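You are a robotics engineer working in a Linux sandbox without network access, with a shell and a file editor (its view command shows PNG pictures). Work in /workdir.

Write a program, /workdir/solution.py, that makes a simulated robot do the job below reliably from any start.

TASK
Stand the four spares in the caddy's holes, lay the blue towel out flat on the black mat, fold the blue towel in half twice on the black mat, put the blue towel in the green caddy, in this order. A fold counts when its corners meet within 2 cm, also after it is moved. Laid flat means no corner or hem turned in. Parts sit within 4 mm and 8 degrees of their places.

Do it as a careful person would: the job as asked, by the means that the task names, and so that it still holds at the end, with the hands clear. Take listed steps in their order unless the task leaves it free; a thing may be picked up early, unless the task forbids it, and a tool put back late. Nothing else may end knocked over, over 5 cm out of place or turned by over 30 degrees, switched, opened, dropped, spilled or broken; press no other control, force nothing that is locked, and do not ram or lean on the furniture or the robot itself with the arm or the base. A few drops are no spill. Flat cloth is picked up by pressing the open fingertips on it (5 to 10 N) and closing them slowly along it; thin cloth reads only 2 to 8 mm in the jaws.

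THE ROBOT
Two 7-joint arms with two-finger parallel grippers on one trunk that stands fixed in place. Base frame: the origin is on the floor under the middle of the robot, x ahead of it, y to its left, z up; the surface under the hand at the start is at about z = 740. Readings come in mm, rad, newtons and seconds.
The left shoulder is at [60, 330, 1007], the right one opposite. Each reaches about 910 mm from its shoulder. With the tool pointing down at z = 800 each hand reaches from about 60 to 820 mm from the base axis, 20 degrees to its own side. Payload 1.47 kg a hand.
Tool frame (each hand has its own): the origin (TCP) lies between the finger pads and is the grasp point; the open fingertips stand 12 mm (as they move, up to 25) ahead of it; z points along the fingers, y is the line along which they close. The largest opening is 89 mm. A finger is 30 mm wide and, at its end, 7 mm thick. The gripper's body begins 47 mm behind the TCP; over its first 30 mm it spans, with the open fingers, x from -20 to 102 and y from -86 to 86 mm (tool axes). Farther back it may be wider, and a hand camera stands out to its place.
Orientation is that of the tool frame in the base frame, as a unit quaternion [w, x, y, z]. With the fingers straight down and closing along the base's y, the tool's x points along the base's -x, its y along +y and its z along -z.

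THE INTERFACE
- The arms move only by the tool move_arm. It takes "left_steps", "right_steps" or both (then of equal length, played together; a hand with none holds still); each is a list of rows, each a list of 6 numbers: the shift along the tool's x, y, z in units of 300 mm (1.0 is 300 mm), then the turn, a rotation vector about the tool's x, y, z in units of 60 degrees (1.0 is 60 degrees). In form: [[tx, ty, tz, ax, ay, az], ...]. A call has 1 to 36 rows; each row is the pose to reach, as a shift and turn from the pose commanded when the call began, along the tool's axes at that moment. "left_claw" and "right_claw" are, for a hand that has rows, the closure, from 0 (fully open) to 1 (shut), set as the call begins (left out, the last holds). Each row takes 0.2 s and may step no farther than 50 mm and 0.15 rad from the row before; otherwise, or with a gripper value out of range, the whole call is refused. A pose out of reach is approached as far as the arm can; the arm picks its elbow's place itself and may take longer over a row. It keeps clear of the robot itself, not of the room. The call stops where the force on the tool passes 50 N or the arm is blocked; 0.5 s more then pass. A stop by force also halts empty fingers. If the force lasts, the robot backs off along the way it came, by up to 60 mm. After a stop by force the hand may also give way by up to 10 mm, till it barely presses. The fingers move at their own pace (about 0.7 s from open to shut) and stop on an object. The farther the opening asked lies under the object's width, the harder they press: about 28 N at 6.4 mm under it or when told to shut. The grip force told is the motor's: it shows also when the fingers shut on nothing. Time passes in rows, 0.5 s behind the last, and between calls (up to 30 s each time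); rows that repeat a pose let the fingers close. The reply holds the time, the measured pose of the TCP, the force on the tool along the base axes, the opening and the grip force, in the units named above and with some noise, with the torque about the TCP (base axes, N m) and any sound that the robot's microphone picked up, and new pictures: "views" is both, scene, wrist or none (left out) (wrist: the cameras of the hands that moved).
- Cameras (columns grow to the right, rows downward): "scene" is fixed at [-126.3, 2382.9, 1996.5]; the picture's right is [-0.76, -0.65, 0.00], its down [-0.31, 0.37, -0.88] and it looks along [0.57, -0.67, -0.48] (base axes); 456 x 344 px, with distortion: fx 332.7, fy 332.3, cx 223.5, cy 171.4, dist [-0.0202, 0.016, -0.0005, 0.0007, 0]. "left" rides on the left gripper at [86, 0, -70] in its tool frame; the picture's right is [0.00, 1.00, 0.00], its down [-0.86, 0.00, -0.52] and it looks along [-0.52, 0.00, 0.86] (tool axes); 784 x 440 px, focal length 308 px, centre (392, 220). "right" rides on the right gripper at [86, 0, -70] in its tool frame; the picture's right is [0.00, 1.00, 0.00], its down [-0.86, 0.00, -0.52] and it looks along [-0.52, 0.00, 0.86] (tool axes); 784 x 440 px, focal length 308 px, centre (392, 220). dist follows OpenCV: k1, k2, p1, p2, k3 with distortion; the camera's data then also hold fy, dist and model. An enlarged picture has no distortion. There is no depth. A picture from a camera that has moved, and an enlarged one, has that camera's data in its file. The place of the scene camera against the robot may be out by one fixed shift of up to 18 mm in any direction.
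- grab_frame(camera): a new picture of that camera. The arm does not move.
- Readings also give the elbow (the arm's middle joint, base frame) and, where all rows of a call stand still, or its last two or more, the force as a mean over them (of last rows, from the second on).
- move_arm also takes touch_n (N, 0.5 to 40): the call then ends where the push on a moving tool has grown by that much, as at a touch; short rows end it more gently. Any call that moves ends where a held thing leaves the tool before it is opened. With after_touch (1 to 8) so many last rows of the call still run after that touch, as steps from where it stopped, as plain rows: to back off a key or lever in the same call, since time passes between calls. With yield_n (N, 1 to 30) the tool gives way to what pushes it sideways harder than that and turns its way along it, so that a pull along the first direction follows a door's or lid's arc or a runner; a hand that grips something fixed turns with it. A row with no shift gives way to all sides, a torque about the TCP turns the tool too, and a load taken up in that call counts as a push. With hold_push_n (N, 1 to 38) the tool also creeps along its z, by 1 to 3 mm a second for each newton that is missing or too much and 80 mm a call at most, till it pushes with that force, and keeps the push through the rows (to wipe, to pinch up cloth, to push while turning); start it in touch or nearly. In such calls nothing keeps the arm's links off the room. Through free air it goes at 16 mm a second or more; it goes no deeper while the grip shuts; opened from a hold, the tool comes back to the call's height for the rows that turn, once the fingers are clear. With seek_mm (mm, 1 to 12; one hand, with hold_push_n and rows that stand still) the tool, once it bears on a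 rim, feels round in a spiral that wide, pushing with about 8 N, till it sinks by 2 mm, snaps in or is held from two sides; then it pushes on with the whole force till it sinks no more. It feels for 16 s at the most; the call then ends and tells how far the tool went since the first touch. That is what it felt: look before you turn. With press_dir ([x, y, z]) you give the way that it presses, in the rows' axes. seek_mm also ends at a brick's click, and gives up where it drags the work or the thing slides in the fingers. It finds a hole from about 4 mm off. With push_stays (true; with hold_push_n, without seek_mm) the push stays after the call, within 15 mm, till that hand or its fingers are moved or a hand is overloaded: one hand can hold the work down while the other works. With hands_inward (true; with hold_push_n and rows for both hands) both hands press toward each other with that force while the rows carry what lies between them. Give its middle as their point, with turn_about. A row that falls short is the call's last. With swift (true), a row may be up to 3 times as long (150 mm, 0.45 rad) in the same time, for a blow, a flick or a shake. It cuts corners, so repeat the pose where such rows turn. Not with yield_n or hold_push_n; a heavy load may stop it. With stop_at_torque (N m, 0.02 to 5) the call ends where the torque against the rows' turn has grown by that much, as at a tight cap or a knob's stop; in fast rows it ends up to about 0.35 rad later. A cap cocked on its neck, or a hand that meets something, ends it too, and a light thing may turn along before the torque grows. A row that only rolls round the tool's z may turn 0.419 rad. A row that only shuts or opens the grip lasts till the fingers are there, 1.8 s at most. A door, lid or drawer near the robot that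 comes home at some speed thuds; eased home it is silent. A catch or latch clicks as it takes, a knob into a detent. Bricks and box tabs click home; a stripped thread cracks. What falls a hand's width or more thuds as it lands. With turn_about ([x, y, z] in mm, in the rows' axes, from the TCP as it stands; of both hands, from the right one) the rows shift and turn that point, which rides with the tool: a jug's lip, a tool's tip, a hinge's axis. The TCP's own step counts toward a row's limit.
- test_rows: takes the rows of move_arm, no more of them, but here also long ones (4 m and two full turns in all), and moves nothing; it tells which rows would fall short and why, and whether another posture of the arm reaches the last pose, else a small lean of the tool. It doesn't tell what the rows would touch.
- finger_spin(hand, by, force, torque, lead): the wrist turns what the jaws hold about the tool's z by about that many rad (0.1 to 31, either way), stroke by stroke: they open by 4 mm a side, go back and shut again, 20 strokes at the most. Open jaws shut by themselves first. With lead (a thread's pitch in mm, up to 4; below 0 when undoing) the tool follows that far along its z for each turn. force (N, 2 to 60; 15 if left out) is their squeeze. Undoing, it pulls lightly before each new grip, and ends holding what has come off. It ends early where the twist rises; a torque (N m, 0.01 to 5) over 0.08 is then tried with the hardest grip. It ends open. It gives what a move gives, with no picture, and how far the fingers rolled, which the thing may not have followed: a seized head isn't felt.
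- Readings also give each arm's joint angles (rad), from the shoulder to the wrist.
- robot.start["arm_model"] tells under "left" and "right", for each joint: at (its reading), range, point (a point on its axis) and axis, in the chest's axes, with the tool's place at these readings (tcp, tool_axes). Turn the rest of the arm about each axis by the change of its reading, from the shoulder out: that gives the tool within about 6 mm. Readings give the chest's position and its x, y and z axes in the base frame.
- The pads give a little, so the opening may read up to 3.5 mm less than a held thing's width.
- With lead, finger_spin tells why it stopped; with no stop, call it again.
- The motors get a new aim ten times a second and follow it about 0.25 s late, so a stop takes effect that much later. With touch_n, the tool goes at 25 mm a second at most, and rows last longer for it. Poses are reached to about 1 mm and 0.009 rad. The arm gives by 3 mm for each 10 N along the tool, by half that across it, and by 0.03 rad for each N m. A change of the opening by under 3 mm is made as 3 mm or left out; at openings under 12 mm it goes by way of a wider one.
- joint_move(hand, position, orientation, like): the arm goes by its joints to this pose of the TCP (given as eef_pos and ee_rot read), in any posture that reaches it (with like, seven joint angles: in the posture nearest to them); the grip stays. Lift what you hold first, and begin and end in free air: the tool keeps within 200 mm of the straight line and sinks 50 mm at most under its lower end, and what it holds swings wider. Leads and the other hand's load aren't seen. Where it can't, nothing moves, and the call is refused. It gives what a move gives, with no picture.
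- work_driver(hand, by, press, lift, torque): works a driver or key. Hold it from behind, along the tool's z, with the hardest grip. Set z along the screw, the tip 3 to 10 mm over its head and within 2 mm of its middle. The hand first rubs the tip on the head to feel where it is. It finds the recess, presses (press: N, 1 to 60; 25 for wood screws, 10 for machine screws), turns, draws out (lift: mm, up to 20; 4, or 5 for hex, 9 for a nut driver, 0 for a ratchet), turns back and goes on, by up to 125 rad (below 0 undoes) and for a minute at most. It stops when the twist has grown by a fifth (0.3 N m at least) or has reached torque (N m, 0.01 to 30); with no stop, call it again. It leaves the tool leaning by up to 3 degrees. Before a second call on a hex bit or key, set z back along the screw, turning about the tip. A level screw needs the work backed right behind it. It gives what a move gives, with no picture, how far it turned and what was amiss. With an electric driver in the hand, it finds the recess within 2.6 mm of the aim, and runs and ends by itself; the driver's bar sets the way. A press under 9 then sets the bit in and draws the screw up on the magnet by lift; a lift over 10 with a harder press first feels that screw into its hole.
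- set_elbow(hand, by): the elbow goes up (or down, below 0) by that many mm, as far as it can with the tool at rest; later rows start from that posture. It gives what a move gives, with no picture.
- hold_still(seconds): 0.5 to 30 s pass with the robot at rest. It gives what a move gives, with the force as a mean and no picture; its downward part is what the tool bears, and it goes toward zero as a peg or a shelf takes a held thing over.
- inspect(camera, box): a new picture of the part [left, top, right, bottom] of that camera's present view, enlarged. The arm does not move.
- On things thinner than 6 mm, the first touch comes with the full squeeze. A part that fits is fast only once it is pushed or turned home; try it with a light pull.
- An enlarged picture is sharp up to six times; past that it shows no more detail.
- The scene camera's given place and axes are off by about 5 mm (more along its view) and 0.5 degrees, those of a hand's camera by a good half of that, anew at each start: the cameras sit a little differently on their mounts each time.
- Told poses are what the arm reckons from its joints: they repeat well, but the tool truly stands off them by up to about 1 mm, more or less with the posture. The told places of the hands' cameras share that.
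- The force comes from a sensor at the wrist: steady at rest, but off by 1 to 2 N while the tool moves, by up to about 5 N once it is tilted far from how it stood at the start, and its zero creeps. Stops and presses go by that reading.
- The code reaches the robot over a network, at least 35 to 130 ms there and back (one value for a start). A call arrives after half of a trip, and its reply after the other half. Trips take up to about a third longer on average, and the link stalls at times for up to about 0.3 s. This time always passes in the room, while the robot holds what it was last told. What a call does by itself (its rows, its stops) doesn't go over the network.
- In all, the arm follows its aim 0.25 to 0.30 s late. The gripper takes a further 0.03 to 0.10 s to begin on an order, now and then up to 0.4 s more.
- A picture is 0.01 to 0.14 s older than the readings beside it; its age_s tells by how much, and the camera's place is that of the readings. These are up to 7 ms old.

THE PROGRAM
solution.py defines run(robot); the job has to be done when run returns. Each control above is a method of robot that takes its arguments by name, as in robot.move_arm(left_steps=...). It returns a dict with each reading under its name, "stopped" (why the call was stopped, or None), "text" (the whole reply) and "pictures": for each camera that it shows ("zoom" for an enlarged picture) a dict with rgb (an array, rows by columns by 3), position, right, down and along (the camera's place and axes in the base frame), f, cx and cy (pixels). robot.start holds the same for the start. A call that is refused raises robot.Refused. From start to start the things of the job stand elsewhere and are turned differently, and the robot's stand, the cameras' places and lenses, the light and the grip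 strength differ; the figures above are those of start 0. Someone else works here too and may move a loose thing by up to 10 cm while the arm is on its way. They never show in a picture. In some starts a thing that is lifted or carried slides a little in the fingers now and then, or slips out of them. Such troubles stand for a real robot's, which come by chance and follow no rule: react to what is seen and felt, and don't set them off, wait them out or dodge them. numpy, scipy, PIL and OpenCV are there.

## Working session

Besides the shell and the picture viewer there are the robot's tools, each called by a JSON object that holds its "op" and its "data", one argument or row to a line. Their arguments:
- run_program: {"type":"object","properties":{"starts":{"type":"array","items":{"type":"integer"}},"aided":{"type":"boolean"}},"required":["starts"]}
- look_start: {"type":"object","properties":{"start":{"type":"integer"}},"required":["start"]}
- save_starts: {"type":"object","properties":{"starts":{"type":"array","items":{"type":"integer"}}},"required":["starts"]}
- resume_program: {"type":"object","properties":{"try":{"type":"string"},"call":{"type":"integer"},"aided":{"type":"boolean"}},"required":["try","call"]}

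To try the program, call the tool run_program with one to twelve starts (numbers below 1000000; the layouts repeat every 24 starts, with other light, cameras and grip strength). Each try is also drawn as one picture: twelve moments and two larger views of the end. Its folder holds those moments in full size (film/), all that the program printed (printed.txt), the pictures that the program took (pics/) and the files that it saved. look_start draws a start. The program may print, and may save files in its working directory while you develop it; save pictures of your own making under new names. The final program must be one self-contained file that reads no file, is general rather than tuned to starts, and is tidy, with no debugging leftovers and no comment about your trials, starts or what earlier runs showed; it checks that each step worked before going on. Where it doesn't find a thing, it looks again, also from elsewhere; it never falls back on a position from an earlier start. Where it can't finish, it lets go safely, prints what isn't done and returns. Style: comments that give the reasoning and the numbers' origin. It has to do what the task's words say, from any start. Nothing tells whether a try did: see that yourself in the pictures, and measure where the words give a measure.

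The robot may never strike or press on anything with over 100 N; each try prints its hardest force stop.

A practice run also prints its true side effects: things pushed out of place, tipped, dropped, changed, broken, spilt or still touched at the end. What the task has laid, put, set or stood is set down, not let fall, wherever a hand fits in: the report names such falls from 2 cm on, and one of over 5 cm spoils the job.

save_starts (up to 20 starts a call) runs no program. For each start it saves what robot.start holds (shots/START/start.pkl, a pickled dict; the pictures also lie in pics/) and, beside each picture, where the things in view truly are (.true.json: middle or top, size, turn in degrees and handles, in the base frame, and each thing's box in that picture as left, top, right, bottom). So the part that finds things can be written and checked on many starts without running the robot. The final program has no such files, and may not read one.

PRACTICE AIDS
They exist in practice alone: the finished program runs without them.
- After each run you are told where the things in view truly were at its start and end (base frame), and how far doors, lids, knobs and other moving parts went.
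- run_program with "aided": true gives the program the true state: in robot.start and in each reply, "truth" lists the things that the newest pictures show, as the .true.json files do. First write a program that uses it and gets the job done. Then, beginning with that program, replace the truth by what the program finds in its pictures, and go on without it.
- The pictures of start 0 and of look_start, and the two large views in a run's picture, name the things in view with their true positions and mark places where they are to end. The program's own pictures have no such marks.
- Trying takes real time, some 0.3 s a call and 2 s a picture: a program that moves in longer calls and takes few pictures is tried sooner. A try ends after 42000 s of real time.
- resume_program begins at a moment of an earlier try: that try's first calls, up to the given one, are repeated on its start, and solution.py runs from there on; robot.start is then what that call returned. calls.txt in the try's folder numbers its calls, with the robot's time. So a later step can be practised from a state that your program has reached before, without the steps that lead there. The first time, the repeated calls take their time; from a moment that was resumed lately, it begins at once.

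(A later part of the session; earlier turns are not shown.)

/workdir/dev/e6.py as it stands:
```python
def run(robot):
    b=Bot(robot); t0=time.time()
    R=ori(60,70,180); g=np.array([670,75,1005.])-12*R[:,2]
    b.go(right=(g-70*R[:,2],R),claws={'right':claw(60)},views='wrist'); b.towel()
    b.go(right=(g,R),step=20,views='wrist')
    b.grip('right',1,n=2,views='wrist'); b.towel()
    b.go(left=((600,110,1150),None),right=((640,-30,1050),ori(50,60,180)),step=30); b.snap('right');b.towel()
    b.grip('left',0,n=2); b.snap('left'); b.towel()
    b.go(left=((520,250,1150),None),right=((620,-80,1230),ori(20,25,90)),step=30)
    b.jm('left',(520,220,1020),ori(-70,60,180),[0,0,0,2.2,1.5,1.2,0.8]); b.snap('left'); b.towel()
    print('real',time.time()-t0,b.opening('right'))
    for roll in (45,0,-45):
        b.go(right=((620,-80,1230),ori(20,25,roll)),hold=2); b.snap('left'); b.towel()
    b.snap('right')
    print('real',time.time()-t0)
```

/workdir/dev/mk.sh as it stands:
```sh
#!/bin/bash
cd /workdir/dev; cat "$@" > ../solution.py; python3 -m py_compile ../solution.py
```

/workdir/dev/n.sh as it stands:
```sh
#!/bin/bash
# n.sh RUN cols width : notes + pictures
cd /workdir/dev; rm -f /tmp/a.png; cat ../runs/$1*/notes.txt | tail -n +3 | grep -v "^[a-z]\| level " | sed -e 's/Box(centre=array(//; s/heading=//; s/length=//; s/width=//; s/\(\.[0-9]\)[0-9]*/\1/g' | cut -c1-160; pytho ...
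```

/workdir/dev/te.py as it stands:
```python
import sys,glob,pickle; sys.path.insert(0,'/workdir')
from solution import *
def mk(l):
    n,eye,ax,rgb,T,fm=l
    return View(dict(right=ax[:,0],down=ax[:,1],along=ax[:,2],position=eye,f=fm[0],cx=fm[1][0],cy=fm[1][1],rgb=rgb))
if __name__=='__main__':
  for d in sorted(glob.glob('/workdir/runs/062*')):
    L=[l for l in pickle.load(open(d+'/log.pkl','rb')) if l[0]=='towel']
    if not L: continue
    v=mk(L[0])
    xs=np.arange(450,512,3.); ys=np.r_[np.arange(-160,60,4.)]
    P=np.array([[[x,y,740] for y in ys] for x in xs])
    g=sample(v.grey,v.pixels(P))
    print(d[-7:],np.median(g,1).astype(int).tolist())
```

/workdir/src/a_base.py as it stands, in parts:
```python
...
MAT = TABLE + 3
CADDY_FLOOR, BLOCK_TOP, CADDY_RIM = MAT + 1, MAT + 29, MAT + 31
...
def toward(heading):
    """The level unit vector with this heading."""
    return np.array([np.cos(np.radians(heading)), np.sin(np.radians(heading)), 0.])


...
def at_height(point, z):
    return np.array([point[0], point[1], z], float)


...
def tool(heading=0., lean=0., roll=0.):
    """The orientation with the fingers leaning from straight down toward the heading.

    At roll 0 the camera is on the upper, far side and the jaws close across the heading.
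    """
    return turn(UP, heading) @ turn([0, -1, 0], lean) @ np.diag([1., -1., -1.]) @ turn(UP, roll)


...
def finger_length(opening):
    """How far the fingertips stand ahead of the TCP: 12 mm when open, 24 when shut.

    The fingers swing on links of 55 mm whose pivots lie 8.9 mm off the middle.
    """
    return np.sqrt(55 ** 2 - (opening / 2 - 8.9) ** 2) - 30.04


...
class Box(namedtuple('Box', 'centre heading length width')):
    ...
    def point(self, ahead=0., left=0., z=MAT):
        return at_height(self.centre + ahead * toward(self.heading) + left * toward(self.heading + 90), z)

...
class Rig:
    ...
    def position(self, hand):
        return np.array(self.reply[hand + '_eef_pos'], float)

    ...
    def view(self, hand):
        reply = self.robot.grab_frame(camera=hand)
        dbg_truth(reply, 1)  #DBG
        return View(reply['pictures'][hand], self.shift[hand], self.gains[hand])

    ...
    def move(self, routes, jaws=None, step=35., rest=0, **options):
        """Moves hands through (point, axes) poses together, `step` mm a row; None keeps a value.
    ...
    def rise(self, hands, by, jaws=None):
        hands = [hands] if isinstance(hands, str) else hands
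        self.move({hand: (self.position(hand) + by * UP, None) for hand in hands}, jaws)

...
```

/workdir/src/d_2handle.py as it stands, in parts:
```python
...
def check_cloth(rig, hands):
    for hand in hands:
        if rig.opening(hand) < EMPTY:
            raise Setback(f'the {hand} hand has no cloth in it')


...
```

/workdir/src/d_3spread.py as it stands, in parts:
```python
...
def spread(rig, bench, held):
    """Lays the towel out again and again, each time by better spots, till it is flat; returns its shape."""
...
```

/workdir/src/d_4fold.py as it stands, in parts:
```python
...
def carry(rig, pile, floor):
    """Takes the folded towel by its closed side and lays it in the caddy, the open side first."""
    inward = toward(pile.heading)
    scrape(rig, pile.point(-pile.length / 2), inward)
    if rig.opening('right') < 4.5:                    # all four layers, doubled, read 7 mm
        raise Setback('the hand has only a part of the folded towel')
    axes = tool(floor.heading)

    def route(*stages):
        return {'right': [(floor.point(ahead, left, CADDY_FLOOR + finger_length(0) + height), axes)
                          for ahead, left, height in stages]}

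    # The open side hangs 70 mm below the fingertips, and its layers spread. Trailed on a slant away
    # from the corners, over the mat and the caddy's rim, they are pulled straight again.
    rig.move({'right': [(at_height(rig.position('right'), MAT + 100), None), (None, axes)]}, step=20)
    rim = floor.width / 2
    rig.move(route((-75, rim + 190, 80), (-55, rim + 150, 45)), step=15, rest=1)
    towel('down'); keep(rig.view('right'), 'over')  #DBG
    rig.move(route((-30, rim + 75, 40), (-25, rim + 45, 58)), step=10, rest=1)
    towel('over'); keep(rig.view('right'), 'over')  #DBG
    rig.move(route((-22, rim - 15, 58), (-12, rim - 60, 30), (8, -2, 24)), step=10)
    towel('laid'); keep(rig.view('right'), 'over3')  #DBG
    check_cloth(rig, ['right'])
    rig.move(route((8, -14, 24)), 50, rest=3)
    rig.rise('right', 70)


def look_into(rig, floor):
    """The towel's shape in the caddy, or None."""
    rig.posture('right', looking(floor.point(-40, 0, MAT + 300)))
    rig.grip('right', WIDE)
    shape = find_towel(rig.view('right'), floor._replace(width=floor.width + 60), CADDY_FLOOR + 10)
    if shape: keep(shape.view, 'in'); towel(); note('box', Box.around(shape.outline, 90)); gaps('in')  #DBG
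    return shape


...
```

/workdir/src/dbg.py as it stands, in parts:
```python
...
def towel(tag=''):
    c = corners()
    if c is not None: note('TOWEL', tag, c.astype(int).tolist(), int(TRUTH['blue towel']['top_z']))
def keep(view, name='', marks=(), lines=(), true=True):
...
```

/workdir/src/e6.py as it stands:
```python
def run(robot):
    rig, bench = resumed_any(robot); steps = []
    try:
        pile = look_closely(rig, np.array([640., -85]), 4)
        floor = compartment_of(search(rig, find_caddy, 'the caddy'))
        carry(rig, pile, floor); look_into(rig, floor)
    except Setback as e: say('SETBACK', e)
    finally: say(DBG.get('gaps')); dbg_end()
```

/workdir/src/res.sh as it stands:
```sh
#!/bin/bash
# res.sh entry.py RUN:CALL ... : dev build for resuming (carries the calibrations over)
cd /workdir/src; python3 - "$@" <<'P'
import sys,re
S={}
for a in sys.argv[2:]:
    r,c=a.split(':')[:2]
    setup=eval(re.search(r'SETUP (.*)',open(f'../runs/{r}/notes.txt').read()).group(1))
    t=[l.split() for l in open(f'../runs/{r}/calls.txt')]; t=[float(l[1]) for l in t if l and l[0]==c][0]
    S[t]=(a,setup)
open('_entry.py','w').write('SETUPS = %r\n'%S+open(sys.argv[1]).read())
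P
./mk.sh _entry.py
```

{"op": "resume_program", "data": {
  "try": "080_start2",
  "call": 244,
  "aided": true
}}

```text
start 2: the program ran to its end; ended at 517 s after 42 calls; force stops 0; side effects: none; picture: runs/086_start2/film.png
truly, at the start (base frame, mm): grease pot middle [667.0, 8.0, 770.0], turned -114.0 degrees; oil phial middle [695.0, -90.0, 785.0], turned -99.0 degrees; plug carton middle [683.0, -198.0, 780.0], turned -113.0 degrees; tube spanner middle [627.0, -121.0, 778.0], turned -95.0 degrees; blue towel middle [727.0, 218.0, 759.0], its own corners [[699.0, 221.0, 741.0], [672.0, 152.0, 765.0], [665.0, 182.0, 772.0], [830.0, 277.0, 741.0]], 23% lying open; black mat top [690.0, -85.0, 743.0], turned -90.0 degrees; green caddy top [648.0, -405.0, 744.0], turned -90.0 degrees; green caddy middle [675.0, -405.0, 757.0], turned -90.0 degrees
truly, at the end (base frame, mm): grease pot middle [796.0, -341.0, 771.0], turned -124.0 degrees; oil phial middle [795.0, -391.0, 786.0], turned -109.0 degrees; plug carton middle [795.0, -434.0, 781.0], turned -90.0 degrees; blue towel middle [645.0, -83.0, 752.0], its own corners [[701.0, 0.0, 748.0], [701.0, -1.0, 750.0], [701.0, -1.0, 755.0], [699.0, -3.0, 744.0]], 21% lying open; black mat top [690.0, -85.0, 743.0], turned -90.0 degrees; green caddy top [648.0, -405.0, 744.0], turned -90.0 degrees; green caddy middle [675.0, -405.0, 757.0], turned -90.0 degrees
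517 ['fold2 11/3', 'fold2 11/3']
517 real 153.5
```

```bash
cd /workdir/dev; ./n.sh 086_ 3 560
```

```text
461 #4 box [641., -85., 743.]), -1.1, 127.8, 183.5) 95.6
461 #4 GAP fold2 11.1 3.6 [[1, 1, -1], [0, 0, 0], [0, -1, 5], [-1, 0, -5]]
492 #24 pinch [6.8]
492 #24 TOWEL pinched [[705, 0, 748], [706, -1, 750], [707, -3, 754], [703, -2, 744]] 792
493 #26 TOWEL held [[701, 0, 747], [702, -1, 749], [703, -2, 753], [699, -3, 744]] 803
493 #26 [636.6 -84.7 790.6]
495 #28 TOWEL open [[701, 0, 748], [701, -1, 750], [701, -1, 755], [699, -3, 744]] 782
496 #30 TOWEL up [[701, 0, 748], [701, -1, 750], [701, -1, 755], [699, -3, 744]] 782
501 #33 TOWEL side [[701, 0, 748], [701, -1, 750], [701, -1, 755], [699, -3, 744]] 782
509 #37 TOWEL side [[701, 0, 748], [701, -1, 750], [701, -1, 755], [699, -3, 744]] 782
517 #42 TOWEL  [[701, 0, 748], [701, -1, 750], [701, -1, 755], [699, -3, 744]] 782
517 #42 box [641.8, -85.8, 743. ]), -1.7, 121.6, 178.2) 83.0
517 #42 GAP fold2 11.4 3.6 [[0, 1, -1], [0, 0, 0], [0, 0, 5], [-1, -1, -5]]
6
```

View /tmp/a.png

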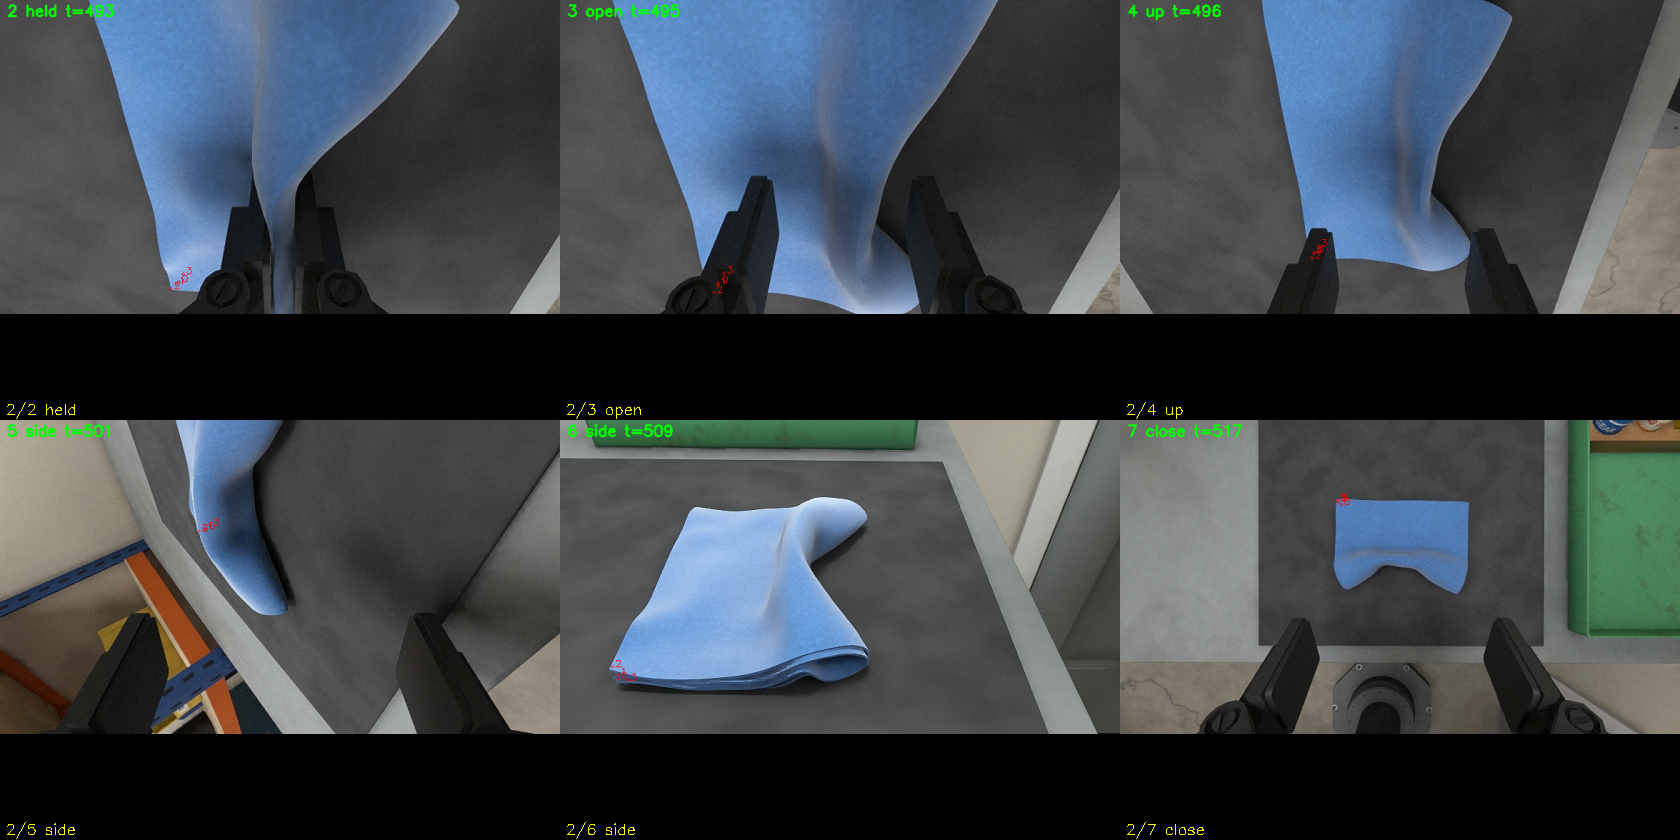

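```bash
cd /workdir/src; python3 - <<'P'
s=open('d_4fold.py').read()
old=s[s.index("    axes = tool(floor.heading)\n"):s.index("def look_into")]
new='''    axes = tool(floor.heading)

    def route(*stages):
        return {'right': [(floor.point(ahead, left, CADDY_FLOOR + finger_length(0) + height), axes)
                          for ahead, left, height in stages]}

    # Hanging free, the layers would spread. So the open side trails all the way: round a bend on the mat,
    # in which the corners are on the outside, and then over the caddy's rim.
    pivot = at_height(rig.position('right'), MAT + finger_length(0) + 20) + 45 * toward(pile.heading - 90)
    rig.move({'right': [(pivot + 45 * toward(pile.heading + 90 + angle), tool(pile.heading - 90 + angle))
                        for angle in range(0, 91, 15)]}, step=12)
    towel('turned'); keep(rig.view('right'), 'over')  #DBG
    rim = floor.width / 2
    rig.move(route((-15, rim + 85, 20), (-10, rim + 50, 42)), step=10)
    towel('before'); keep(rig.view('right'), 'over')  #DBG
    rig.move(route((-5, rim - 15, 42)), step=10)
    towel('on rim'); keep(rig.view('right'), 'over')  #DBG
    rig.move(route((0, rim - 50, 28), (5, -2, 14)), step=10)
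    towel('laid'); keep(rig.view('right'), 'over3')  #DBG
    check_cloth(rig, ['right'])
    rig.move(route((5, -14, 14)), 50, rest=3)
    rig.rise('right', 70)


'''
s=s.replace(old,new)
open('d_4fold.py','w').write(s)
P
./res.sh e6.py 080_start2:244
```

```text
(no output)
```

{"op": "resume_program", "data": {
  "try": "080_start2",
  "call": 244,
  "aided": true
}}

```text
start 2: the program ran to its end; ended at 510 s after 39 calls; force stops 0; side effects: none; picture: runs/087_start2/film.png
truly, at the start (base frame, mm): grease pot middle [667.0, 8.0, 770.0], turned -114.0 degrees; oil phial middle [695.0, -90.0, 785.0], turned -99.0 degrees; plug carton middle [683.0, -198.0, 780.0], turned -113.0 degrees; tube spanner middle [627.0, -121.0, 778.0], turned -95.0 degrees; blue towel middle [727.0, 218.0, 759.0], its own corners [[699.0, 221.0, 741.0], [672.0, 152.0, 765.0], [665.0, 182.0, 772.0], [830.0, 277.0, 741.0]], 23% lying open; black mat top [690.0, -85.0, 743.0], turned -90.0 degrees; green caddy top [648.0, -405.0, 744.0], turned -90.0 degrees; green caddy middle [675.0, -405.0, 757.0], turned -90.0 degrees
truly, at the end (base frame, mm): grease pot middle [796.0, -341.0, 771.0], turned -124.0 degrees; oil phial middle [795.0, -391.0, 786.0], turned -109.0 degrees; plug carton middle [795.0, -434.0, 781.0], turned -90.0 degrees; tube spanner middle [796.0, -475.0, 779.0], turned -125.0 degrees; blue towel middle [650.0, -393.0, 753.0], its own corners [[568.0, -335.0, 749.0], [568.0, -335.0, 750.0], [568.0, -338.0, 755.0], [574.0, -334.0, 745.0]], 21% lying open; black mat top [690.0, -85.0, 743.0], turned -90.0 degrees; green caddy top [648.0, -405.0, 744.0], turned -90.0 degrees; green caddy middle [675.0, -405.0, 757.0], turned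 -90.0 degrees
510 ['fold2 11/3', 'in 12/7']
510 real 191.4
```

```bash
cd /workdir/dev; ./n.sh 087_ 4 440; python3 cz.py 087_ "in|over" 5 360 100
```

```text
461 #4 box [641., -85., 743.]), -1.1, 127.8, 183.5) 95.6
461 #4 GAP fold2 11.1 3.6 [[1, 1, -1], [0, 0, 0], [0, -1, 5], [-1, 0, -5]]
489 #25 pinch [7.6]
489 #25 TOWEL pinched [[704, -1, 748], [705, -2, 750], [706, -3, 754], [702, -3, 744]] 792
494 #26 TOWEL turned [[525, -52, 748], [525, -51, 750], [525, -51, 753], [529, -54, 744]] 801
498 #28 TOWEL before [[553, -207, 746], [553, -206, 747], [552, -205, 750], [556, -207, 744]] 822
500 #30 TOWEL on rim [[560, -268, 745], [560, -267, 747], [559, -267, 749], [564, -269, 744]] 823
500 #31 swing 30 -360.0 [ 642.4 -323.6  810.4] [ 652.  -404.5  782.2]
504 #33 TOWEL laid [[569, -335, 749], [569, -335, 751], [569, -337, 755], [574, -334, 745]] 793
510 #39 TOWEL  [[568, -335, 749], [568, -335, 750], [568, -338, 755], [574, -334, 745]] 784
510 #39 box [ 652.2, -395.2,  743. ]), 90.0, 117.7, 179.6)
510 #39 GAP in 12.3 7.2 [[-1, 0, 0], [-1, 0, 0], [-1, -2, 5], [4, 1, -4]]
8
5
```

View /tmp/a.png

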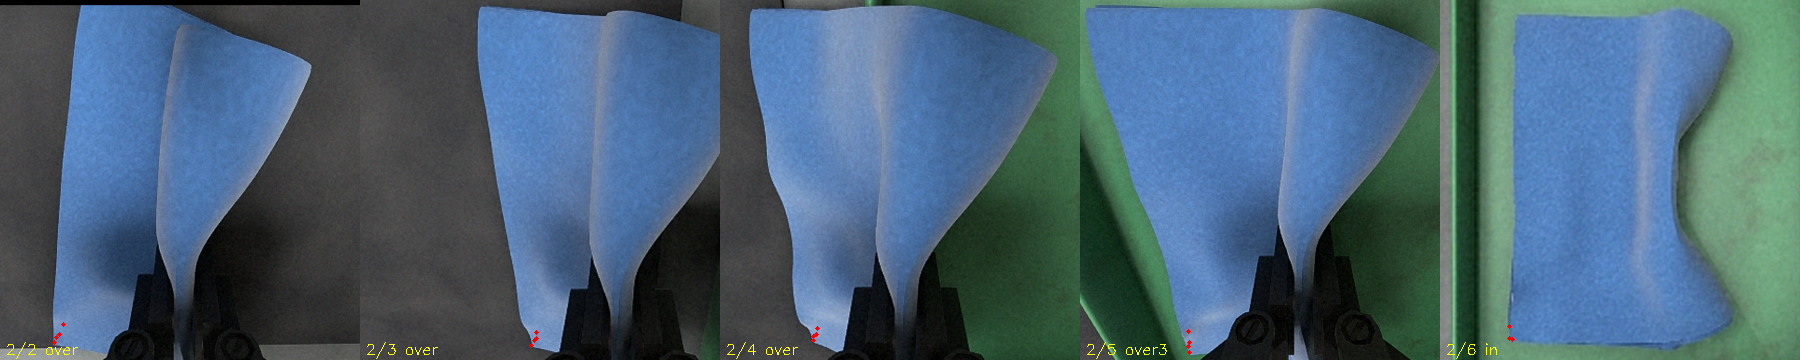

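```bash
cd /workdir/src; ls -la; wc -l *.py; cat mk.sh res.sh; cat a_base.py
```

```text
total 168
drwxr-xr-x 2 agent agent  4096 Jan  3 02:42 .
drwxr-xr-x 9 agent agent  4096 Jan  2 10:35 ..
-rw-r--r-- 1 agent agent   652 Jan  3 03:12 _entry.py
-rw-r--r-- 1 agent agent 19540 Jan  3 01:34 a_base.py
-rw-r--r-- 1 agent agent  9053 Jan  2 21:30 b_find.py
-rw-r--r-- 1 agent agent 12153 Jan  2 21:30 c_spares.py
-rw-r--r-- 1 agent agent  5648 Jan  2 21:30 d_1see.py
-rw-r--r-- 1 agent agent  9579 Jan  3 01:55 d_2handle.py
-rw-r--r-- 1 agent agent  8392 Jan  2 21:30 d_3spread.py
-rw-r--r-- 1 agent agent 11069 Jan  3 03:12 d_4fold.py
-rw-r--r-- 1 agent agent  7227 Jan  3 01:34 dbg.py
-rw-r--r-- 1 agent agent  3999 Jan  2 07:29 e1.py
-rw-r--r-- 1 agent agent   239 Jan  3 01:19 e2.py
-rw-r--r-- 1 agent agent   828 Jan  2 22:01 e3.py
-rw-r--r-- 1 agent agent  3537 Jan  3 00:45 e4.py
-rw-r--r-- 1 agent agent  1029 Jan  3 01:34 e5.py
-rw-r--r-- 1 agent agent   344 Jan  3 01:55 e6.py
-rw-r--r-- 1 agent agent  1245 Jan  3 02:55 e7.py
-rwxr-xr-x 1 agent agent   240 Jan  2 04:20 mk.sh
-rwxr-xr-x 1 agent agent   510 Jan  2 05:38 res.sh
-rw-r--r-- 1 agent agent  1215 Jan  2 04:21 t1.py
-rw-r--r-- 1 agent agent   139 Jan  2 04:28 t2.py
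-rw-r--r-- 1 agent agent   280 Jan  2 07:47 t3.py
-rw-r--r-- 1 agent agent   138 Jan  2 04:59 t4.py
-rw-r--r-- 1 agent agent  1128 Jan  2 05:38 t5.py
-rw-r--r-- 1 agent agent   381 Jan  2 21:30 t6.py
    9 _entry.py
  428 a_base.py
  183 b_find.py
  253 c_spares.py
  111 d_1see.py
  206 d_2handle.py
  168 d_3spread.py
  219 d_4fold.py
   83 dbg.py
   67 e1.py
    5 e2.py
   18 e3.py
   60 e4.py
   17 e5.py
    8 e6.py
   19 e7.py
   19 t1.py
    6 t2.py
   10 t3.py
    5 t4.py
   19 t5.py
   10 t6.py
 1923 total
#!/bin/bash
# usage: mk.sh entry.py  (dev build)
cd /workdir/src; cat a_base.py b_find.py c_spares.py $(ls d_*.py 2>/dev/null) dbg.py $1 > ../solution.py; python3 -m py_compile ../solution.py; python3 -m pyflakes ../solution.py 2>/dev/null
#!/bin/bash
# res.sh entry.py RUN:CALL ... : dev build for resuming (carries the calibrations over)
cd /workdir/src; python3 - "$@" <<'P'
import sys,re
S={}
for a in sys.argv[2:]:
    r,c=a.split(':')[:2]
    setup=eval(re.search(r'SETUP (.*)',open(f'../runs/{r}/notes.txt').read()).group(1))
    t=[l.split() for l in open(f'../runs/{r}/calls.txt')]; t=[float(l[1]) for l in t if l and l[0]==c][0]
    S[t]=(a,setup)
open('_entry.py','w').write('SETUPS = %r\n'%S+open(sys.argv[1]).read())
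P
./mk.sh _entry.py
"""Stand four spares in a caddy, then spread a towel, fold it twice and lay it in the caddy.

Lengths are in mm and angles in degrees, in the base frame. All places come from the hand cameras;
the scene camera is too far off to be of use. Only the things' sizes and colours are given here.
"""
from collections import namedtuple
from itertools import combinations

import cv2
import numpy as np
from scipy.ndimage import gaussian_filter1d, map_coordinates, maximum_filter1d
from scipy.optimize import least_squares
from scipy.spatial.transform import Rotation

UP = np.array([0., 0., 1.])
HANDS = ('left', 'right')
OTHER = {'left': 'right', 'right': 'left'}
SIDE = {'left': 1, 'right': -1}
SHOULDER = {hand: np.array([60., 330. * SIDE[hand]]) for hand in HANDS}
WIDE = 88.8                              # the full opening, as it reads
CAMERA = np.array([86., 0., -70.])       # a hand camera in its tool's frame
FINGERTIP = (((15, 47.5, 10.1), (15, 50.5, 10.1)),      # an open finger's outline, in the tool's frame:
             ((15, 52.4, 8), (15, 52.4, -3)),           # its front edge, its back, the end of its pad
             ((-8, 45.4, 11.5), (10, 45.4, 11.5)))
LOOK_DOWN = 31                           # with this lean of the tool its camera looks straight down
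ELBOW_LIMIT = -378                       # the wall is at y = -545, and the elbow's housing is bulky

TABLE = 740.
MAT = TABLE + 3
CADDY_FLOOR, BLOCK_TOP, CADDY_RIM = MAT + 1, MAT + 29, MAT + 31

# Hue from, hue to, least saturation, after white balance. Glare pales the pot's lid and the
# carton's top, so their limits are low; wood (0.5) differs from the phial (0.75) in saturation.
COLOURS = {'blue': (195, 235, 0.22), 'towel': (195, 235, 0.3), 'green': (100, 165, 0.25), 'yellow': (41, 66, 0.42),
           'orange': (12, 37, 0.66), 'wood': (20, 42, 0.36)}


class Setback(Exception):
    """A step has not worked out."""


# ---------------------------------------------------------------------------------- geometry

def unit(vector):
    return np.asarray(vector, float) / np.linalg.norm(vector)


def distance(a, b):
    return float(np.linalg.norm(np.subtract(a, b)))


def wrap(angle, period=360):
    """The equal angle nearest to zero."""
    return (angle + period / 2) % period - period / 2


def toward(heading):
    """The level unit vector with this heading."""
    return np.array([np.cos(np.radians(heading)), np.sin(np.radians(heading)), 0.])


def heading_of(vector):
    return float(np.degrees(np.arctan2(vector[1], vector[0])))


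def angle_from(first, second):
    """The turn about the vertical from one vector to another; also for rows of vectors."""
    return np.degrees(np.arctan2(np.cross(first, second)[..., 2], (first * second).sum(-1)))


def at_height(point, z):
    return np.array([point[0], point[1], z], float)


def turn(axis, angle):
    return Rotation.from_rotvec(np.radians(angle) * np.asarray(axis, float)).as_matrix()


def turn_between(first, second):
    """The rotation vector (rad) from one orientation to another, in the first one's axes."""
    return Rotation.from_matrix(first.T @ second).as_rotvec()


def tool(heading=0., lean=0., roll=0.):
    """The orientation with the fingers leaning from straight down toward the heading.

    At roll 0 the camera is on the upper, far side and the jaws close across the heading.
    """
    return turn(UP, heading) @ turn([0, -1, 0], lean) @ np.diag([1., -1., -1.]) @ turn(UP, roll)


def bearing(hand, point):
    """The heading from a hand's shoulder to a point. Leaning this way is easiest on the wrist."""
    return heading_of(np.asarray(point[:2]) - SHOULDER[hand])


def outstretched(hand, point, lean, roll=0.):
    return np.array(point, float), tool(bearing(hand, point), lean, roll)


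def looking(eye, axes=tool(0, LOOK_DOWN)):
    """The tool's pose that puts its camera at the eye."""
    return np.asarray(eye, float) - axes @ CAMERA, axes


def finger_length(opening):
    """How far the fingertips stand ahead of the TCP: 12 mm when open, 24 when shut.

    The fingers swing on links of 55 mm whose pivots lie 8.9 mm off the middle.
    """
    return np.sqrt(55 ** 2 - (opening / 2 - 8.9) ** 2) - 30.04


def meeting_point(lines):
    """The point nearest to all (origin, direction) lines, and its greatest distance from them."""
    across = [np.eye(3) - np.outer(way, way) for _, way in lines]
    point = np.linalg.solve(sum(across), sum(a @ origin for a, (origin, _) in zip(across, lines)))
    return point, max(np.linalg.norm(np.cross(point - origin, way)) for origin, way in lines)


def circle(radius, count=32, phase=0.):
    angles = np.radians(phase + np.arange(count) * 360 / count)
    return radius * np.c_[np.cos(angles), np.sin(angles)]


# ---------------------------------------------------------------------------------- pictures

def sample(image, pixels):
    """Interpolated values of a one-channel image; a pixel's middle lies at +0.5."""
    return map_coordinates(image, [pixels[..., 1] - .5, pixels[..., 0] - .5], order=1, mode='nearest')


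def patches(mask, least=1):
    """The outer contours of a mask's patches, largest first, in pixel coordinates."""
    contours = cv2.findContours(mask.astype(np.uint8), cv2.RETR_EXTERNAL, cv2.CHAIN_APPROX_NONE)[0]
    contours = sorted(contours, key=cv2.contourArea, reverse=True)
    return [c[:, 0] + .5 for c in contours if cv2.contourArea(c) >= least]


def opened(mask, size=3):
    return cv2.morphologyEx(mask.astype(np.uint8), cv2.MORPH_OPEN, np.ones((size, size)))


def area_of(polygon):
    return cv2.contourArea(np.float32(polygon[:, :2]))


class Box(namedtuple('Box', 'centre heading length width')):
    """A level rectangle; its length lies along the heading."""

    @classmethod
    def around(cls, points, near=0.):
        """The smallest one that holds the points, with the heading nearest to `near`."""
        centre, sides, angle = cv2.minAreaRect(np.float32(np.asarray(points)[:, :2]))
        heading = near + wrap(angle - near, 90)
        if round((heading - angle) / 90) % 2:
            sides = sides[::-1]
        return cls(at_height(centre, MAT), heading, *sides)

    def point(self, ahead=0., left=0., z=MAT):
        return at_height(self.centre + ahead * toward(self.heading) + left * toward(self.heading + 90), z)

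    def local(self, points):
        """Ahead and to the left of the middle."""
        return (np.asarray(points)[..., :2] - self.centre[:2]) @ turn(UP, self.heading)[:2, :2]

    def holds(self, points, margin=0.):
        return (np.abs(self.local(points)) <= np.array([self.length, self.width]) / 2 + margin).all(-1)


def around(point, size):
    return Box(at_height(point, MAT), 0., size, size)


class View:
    """A hand camera's picture, corrected for the camera's seat and its colour cast."""

    def __init__(self, picture, shift=np.zeros(3), gains=1.):
        self.axes = np.array([picture[key] for key in ('right', 'down', 'along')], float).T
        self.eye = np.array(picture['position'], float) + self.axes @ shift
        self.focal = picture['f']
        self.middle = np.array([picture['cx'], picture['cy']], float)
        self.rgb = np.float32(picture['rgb'] * gains)
        smooth = cv2.GaussianBlur(self.rgb, (0, 0), 0.7)
        self.grey = smooth.mean(2)
        self.hue, self.saturation, self.value = cv2.split(cv2.cvtColor(smooth, cv2.COLOR_RGB2HSV))

    def pixels(self, points):
        local = (np.asarray(points, float) - self.eye) @ self.axes
        return self.middle + self.focal * local[..., :2] / np.maximum(local[..., 2:], 1)

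    def rays(self, pixels):
        flat = (np.asarray(pixels, float) - self.middle) / self.focal
        rays = np.concatenate([flat, np.ones_like(flat[..., :1])], -1) @ self.axes.T
        return rays / np.linalg.norm(rays, axis=-1, keepdims=True)

    def on_level(self, pixels, z):
        rays = self.rays(pixels)
        return self.eye + rays * (z - self.eye[2]) / np.minimum(rays[..., 2:], -0.01)

    def mask(self, colour):
        first, last, least = COLOURS[colour]
        return (self.hue > first) & (self.hue < last) & (self.saturation > least) & (self.value > 25)

    def inside(self, pixels, margin=2):
        return ((pixels > margin) & (pixels < np.array(self.grey.shape[::-1]) - margin)).all(-1)


# ---------------------------------------------------------------------------------- the robot

class Arm:
    """One arm's kinematics, to foresee where its elbow will go."""

    def __init__(self, model, chest):
        self.zero = np.array(model['at'])
        self.limits = np.array(model['range']).T
        self.pivots = np.array(model['point']) + chest
        self.hinges = np.array([unit(axis) for axis in model['axis']])
        self.tcp = np.array(model['tcp']) + chest
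        self.tool_axes = Rotation.from_matrix(np.array(model['tool_axes']).T).as_matrix()

    def forward(self, joints):
        """The tool's pose, and each joint's pivot and axis."""
        turns = Rotation.from_rotvec(self.hinges * (joints - self.zero)[:, None]).as_matrix()
        axes, shift, pivots, hinges = np.eye(3), np.zeros(3), [], []
        for pivot, hinge, joint in zip(self.pivots, self.hinges, turns):
            pivots.append(axes @ pivot + shift)
            hinges.append(axes @ hinge)
            axes, shift = axes @ joint, shift + axes @ (pivot - joint @ pivot)
        return axes @ self.tcp + shift, axes @ self.tool_axes, np.array(pivots), np.array(hinges)

    def reach(self, joints, pose, elbow_y=None, locked=()):
        """The joints that give the pose with the least change, as rows do, and the elbow's y.

        With elbow_y the one joint to spare is used to bring the elbow there.
        """
        for _ in range(40):
            point, axes, pivots, hinges = self.forward(joints)
            error = np.r_[pose[0] - point, 200 * axes @ turn_between(axes, pose[1])]    # 200 mm a radian
            slopes = np.vstack([np.cross(hinges, point - pivots).T, 200 * hinges.T])
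            slopes[:, list(locked)] = 0
            if elbow_y is not None:
                error = np.r_[error, 0.2 * (elbow_y - pivots[3, 1])]
                slopes = np.vstack([slopes, 0.2 * np.cross(hinges, pivots[3] - pivots)[:, 1] * (np.arange(7) < 3)])
            if np.linalg.norm(error) < 0.3:
                break
            change = slopes.T @ np.linalg.solve(slopes @ slopes.T + 100 * np.eye(len(error)), error)
            joints = np.clip(joints + change * 0.3 / max(np.abs(change).max(), 0.3), *self.limits)
        return joints, pivots[3, 1]

    def neutral(self, pose):
        """The joints that give the pose with the elbow on top and the forearm least twisted."""
        joints = np.array([0., 0., 0., 2., 0., 0.5, 0.])
        for locked in ((2, 4), (2,)):
            joints = self.reach(joints, pose, locked=locked)[0]
        return joints

    def outmost_elbow(self, joints, path):
        outmost = np.inf
        for pose in path:
            joints, elbow_y = self.reach(joints, pose)
            outmost = min(outmost, elbow_y)
        return outmost


class Rig:
    """The robot, moved by poses in the base frame."""

    def __init__(self, robot):
        self.robot = robot
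        self.reply = robot.start
        dbg_start(robot)  #DBG
        self.arms = {hand: Arm(robot.start['arm_model'][hand], np.array(robot.start['chest position'])) for hand in HANDS}
        self.shift = {hand: np.zeros(3) for hand in HANDS}
        self.gains = {hand: np.ones(3) for hand in HANDS}
        self.stopped = None

    def position(self, hand):
        return np.array(self.reply[hand + '_eef_pos'], float)

    def axes(self, hand):
        w, x, y, z = self.reply[hand + '_ee_rot']
        return Rotation.from_quat([x, y, z, w]).as_matrix()

    def pose(self, hand):
        return self.position(hand), self.axes(hand)

    def joints(self, hand):
        return np.array(self.reply[hand + '_joint angles'])

    def reaches(self, hand, pose):
        """Whether the arm gets there with its elbow still bent and its wrist short of the stop at 3.05 rad."""
        arm = self.arms[hand]
        joints = arm.neutral(pose)
        return distance(arm.forward(joints)[0], pose[0]) < 2 and joints[3] > 0.7 and abs(joints[6]) < 2.9

    def opening(self, hand):
        return self.reply[hand + '_opening']

    def call(self, control, **arguments):
        try:
            self.reply = getattr(self.robot, control)(**arguments)
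        except self.robot.Refused as refusal:
            raise Setback(f'{control} was refused: {refusal}')
        self.stopped = self.reply['stopped']
        dbg_call(self, control)  #DBG

    def view(self, hand):
        reply = self.robot.grab_frame(camera=hand)
        dbg_truth(reply, 1)  #DBG
        return View(reply['pictures'][hand], self.shift[hand], self.gains[hand])

    def play(self, paths, jaws=None, **options):
        """Plays one pose a row, 36 rows a call, until a call is stopped."""
        for first in range(0, len(next(iter(paths.values()))), 36):
            arguments = dict(options)
            for hand, path in paths.items():
                origin, axes = self.pose(hand)
                arguments[hand + '_steps'] = [
                    np.r_[axes.T @ (point - origin) / 300, np.degrees(turn_between(axes, goal)) / 60].tolist()
                    for point, goal in path[first:first + 36]]
                opening = jaws.get(hand) if isinstance(jaws, dict) else jaws
                if opening is not None:
                    arguments[hand + '_claw'] = float(np.clip(1 - opening / WIDE, 0, 1))
            self.call('move_arm', **arguments)
            if self.stopped:
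                break

    def move(self, routes, jaws=None, step=35., rest=0, **options):
        """Moves hands through (point, axes) poses together, `step` mm a row; None keeps a value.

        Without a touch guard or a push, a stop or a pose that is not reached is a setback.
        """
        routes = {hand: route if isinstance(route, list) else [route] for hand, route in routes.items()}
        paths = {hand: [self.pose(hand)] for hand in routes}
        for leg in range(max(map(len, routes.values()))):
            legs = {}
            for hand, route in routes.items():
                origin, axes = paths[hand][-1]
                point, goal = route[min(leg, len(route) - 1)]
                legs[hand] = (origin, axes, np.zeros(3) if point is None else point - origin,
                              np.zeros(3) if goal is None else turn_between(axes, goal))
            rows = int(max(max(np.linalg.norm(shift) / step, np.linalg.norm(spin) / 0.13)
                           for _, _, shift, spin in legs.values())) + 1
            for hand, (origin, axes, shift, spin) in legs.items():
                paths[hand] += [(origin + shift * part, axes @ Rotation.from_rotvec(spin * part).as_matrix())
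                                for part in np.arange(1, rows + 1) / rows]
        if 'right' in paths:
            self.keep_elbow_in(paths['right'])
        self.play({hand: path[1:] + path[-1:] * rest for hand, path in paths.items()}, jaws, **options)
        if not options:
            if self.stopped:
                raise Setback(f'a move was stopped ({self.stopped})')
            for hand, path in paths.items():
                if distance(self.position(hand), path[-1][0]) > 25:
                    note('SHORT', hand, self.position(hand), self.joints(hand).round(2).tolist(), why(self))  #DBG
                    raise Setback(f'the {hand} hand did not reach {path[-1][0].round()}')

    def keep_elbow_in(self, path):
        """Swings the right elbow inward first if the path would take it to the wall."""
        arm, joints = self.arms['right'], self.joints('right')
        pose = arm.forward(joints)[:2]
        now = self.reply['right_elbow'][1]
        if arm.outmost_elbow(joints, path) > min(ELBOW_LIMIT, now - 3):
            return
        postures = [joints]
        for inward in range(30, 211, 30):       # in small steps, as the tool strays between postures
            postures.append(arm.reach(postures[-1], pose, now + inward)[0])
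            if arm.outmost_elbow(postures[-1], path) > ELBOW_LIMIT + 15:
                note('swing', inward, now, self.position('right'), path[-1][0])  #DBG
                for posture in postures[1:]:
                    self.posture('right', path[0], posture)
                return
        raise Setback('the right elbow would meet the wall')

    def grip(self, hands, opening, **options):
        """Opens or shuts the jaws in place; such a row lasts till the fingers are there."""
        hands = [hands] if isinstance(hands, str) else hands
        self.play({hand: [self.pose(hand)] for hand in hands}, opening, **options)

    def rise(self, hands, by, jaws=None):
        hands = [hands] if isinstance(hands, str) else hands
        self.move({hand: (self.position(hand) + by * UP, None) for hand in hands}, jaws)

    def posture(self, hand, pose, like=None):
        """Goes to a pose by the joints.

        Rows let the elbow drift, and may turn the forearm over where the wrist gets straight.
        Not for poses with the wrist bent up: to those joint_move swings the elbow far out.
        """
        like = self.arms[hand].neutral(pose) if like is None else like
        x, y, z, w = Rotation.from_matrix(pose[1]).as_quat().tolist()
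        try:
            self.call('joint_move', hand=hand, position=pose[0].tolist(), orientation=[w, x, y, z], like=like.tolist())
        except Setback:
            note('REFUSED', hand, pose[0], like)  #DBG
            if distance(pose[0], self.position(hand)) < 3:
                raise
            self.move({hand: pose})
        if np.abs(like - self.joints(hand)).max() > 0.12: note('POSTURE', hand, pose[0], like.round(2).tolist(), self.joints(hand).round(2).tolist(), self.reply[hand + '_elbow'])  #DBG
        if self.stopped:
            raise Setback(f'the {hand} arm was stopped ({self.stopped})')

    def calibrate(self, hand, views):
        """Finds how a camera sits from where it sees the tips of the open fingers.

        The fingers are dark and ride with the camera, so they stay dark in the brightest of
        several pictures. What is left, a turn of about 0.3 degrees, is 0.5 mm at working range.
        """
        image = np.log(np.max([view.grey for view in views], 0) + 20)
        lean = np.radians(LOOK_DOWN)
        to_camera = np.array([[0, 1, 0], [-np.cos(lean), 0, -np.sin(lean)], [-np.sin(lean), 0, np.cos(lean)]])
        shifts = np.stack(np.meshgrid(*[np.arange(-32, 32, 0.5)] * 2), -1).reshape(-1, 1, 2)
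        lines = []
        for side in (1, -1):
            score = 0
            for ends in FINGERTIP:
                local = (np.linspace(*ends, 8) * [1, side, 1] - CAMERA) @ to_camera.T
                pixels = views[0].middle + views[0].focal * local[:, :2] / local[:, 2:]
                outward = side * unit(pixels[-1] - pixels[0])[::-1] * [1.5, -1.5]
                score = score + (sample(image, pixels + shifts + outward)
                                 - sample(image, pixels + shifts - outward)).mean(1).clip(0) ** 0.5
            tip = to_camera @ (np.mean(FINGERTIP[0], 0) * [1, side, 1] - CAMERA)
            seen = tip[:2] / tip[2] + shifts[score.argmax(), 0] / views[0].focal
            lines.append((tip, unit([*seen, 1])))
        shift, miss = meeting_point(lines)
        if miss < 1.5 and np.abs(shift).max() < 14:
            self.shift[hand] = shift
```

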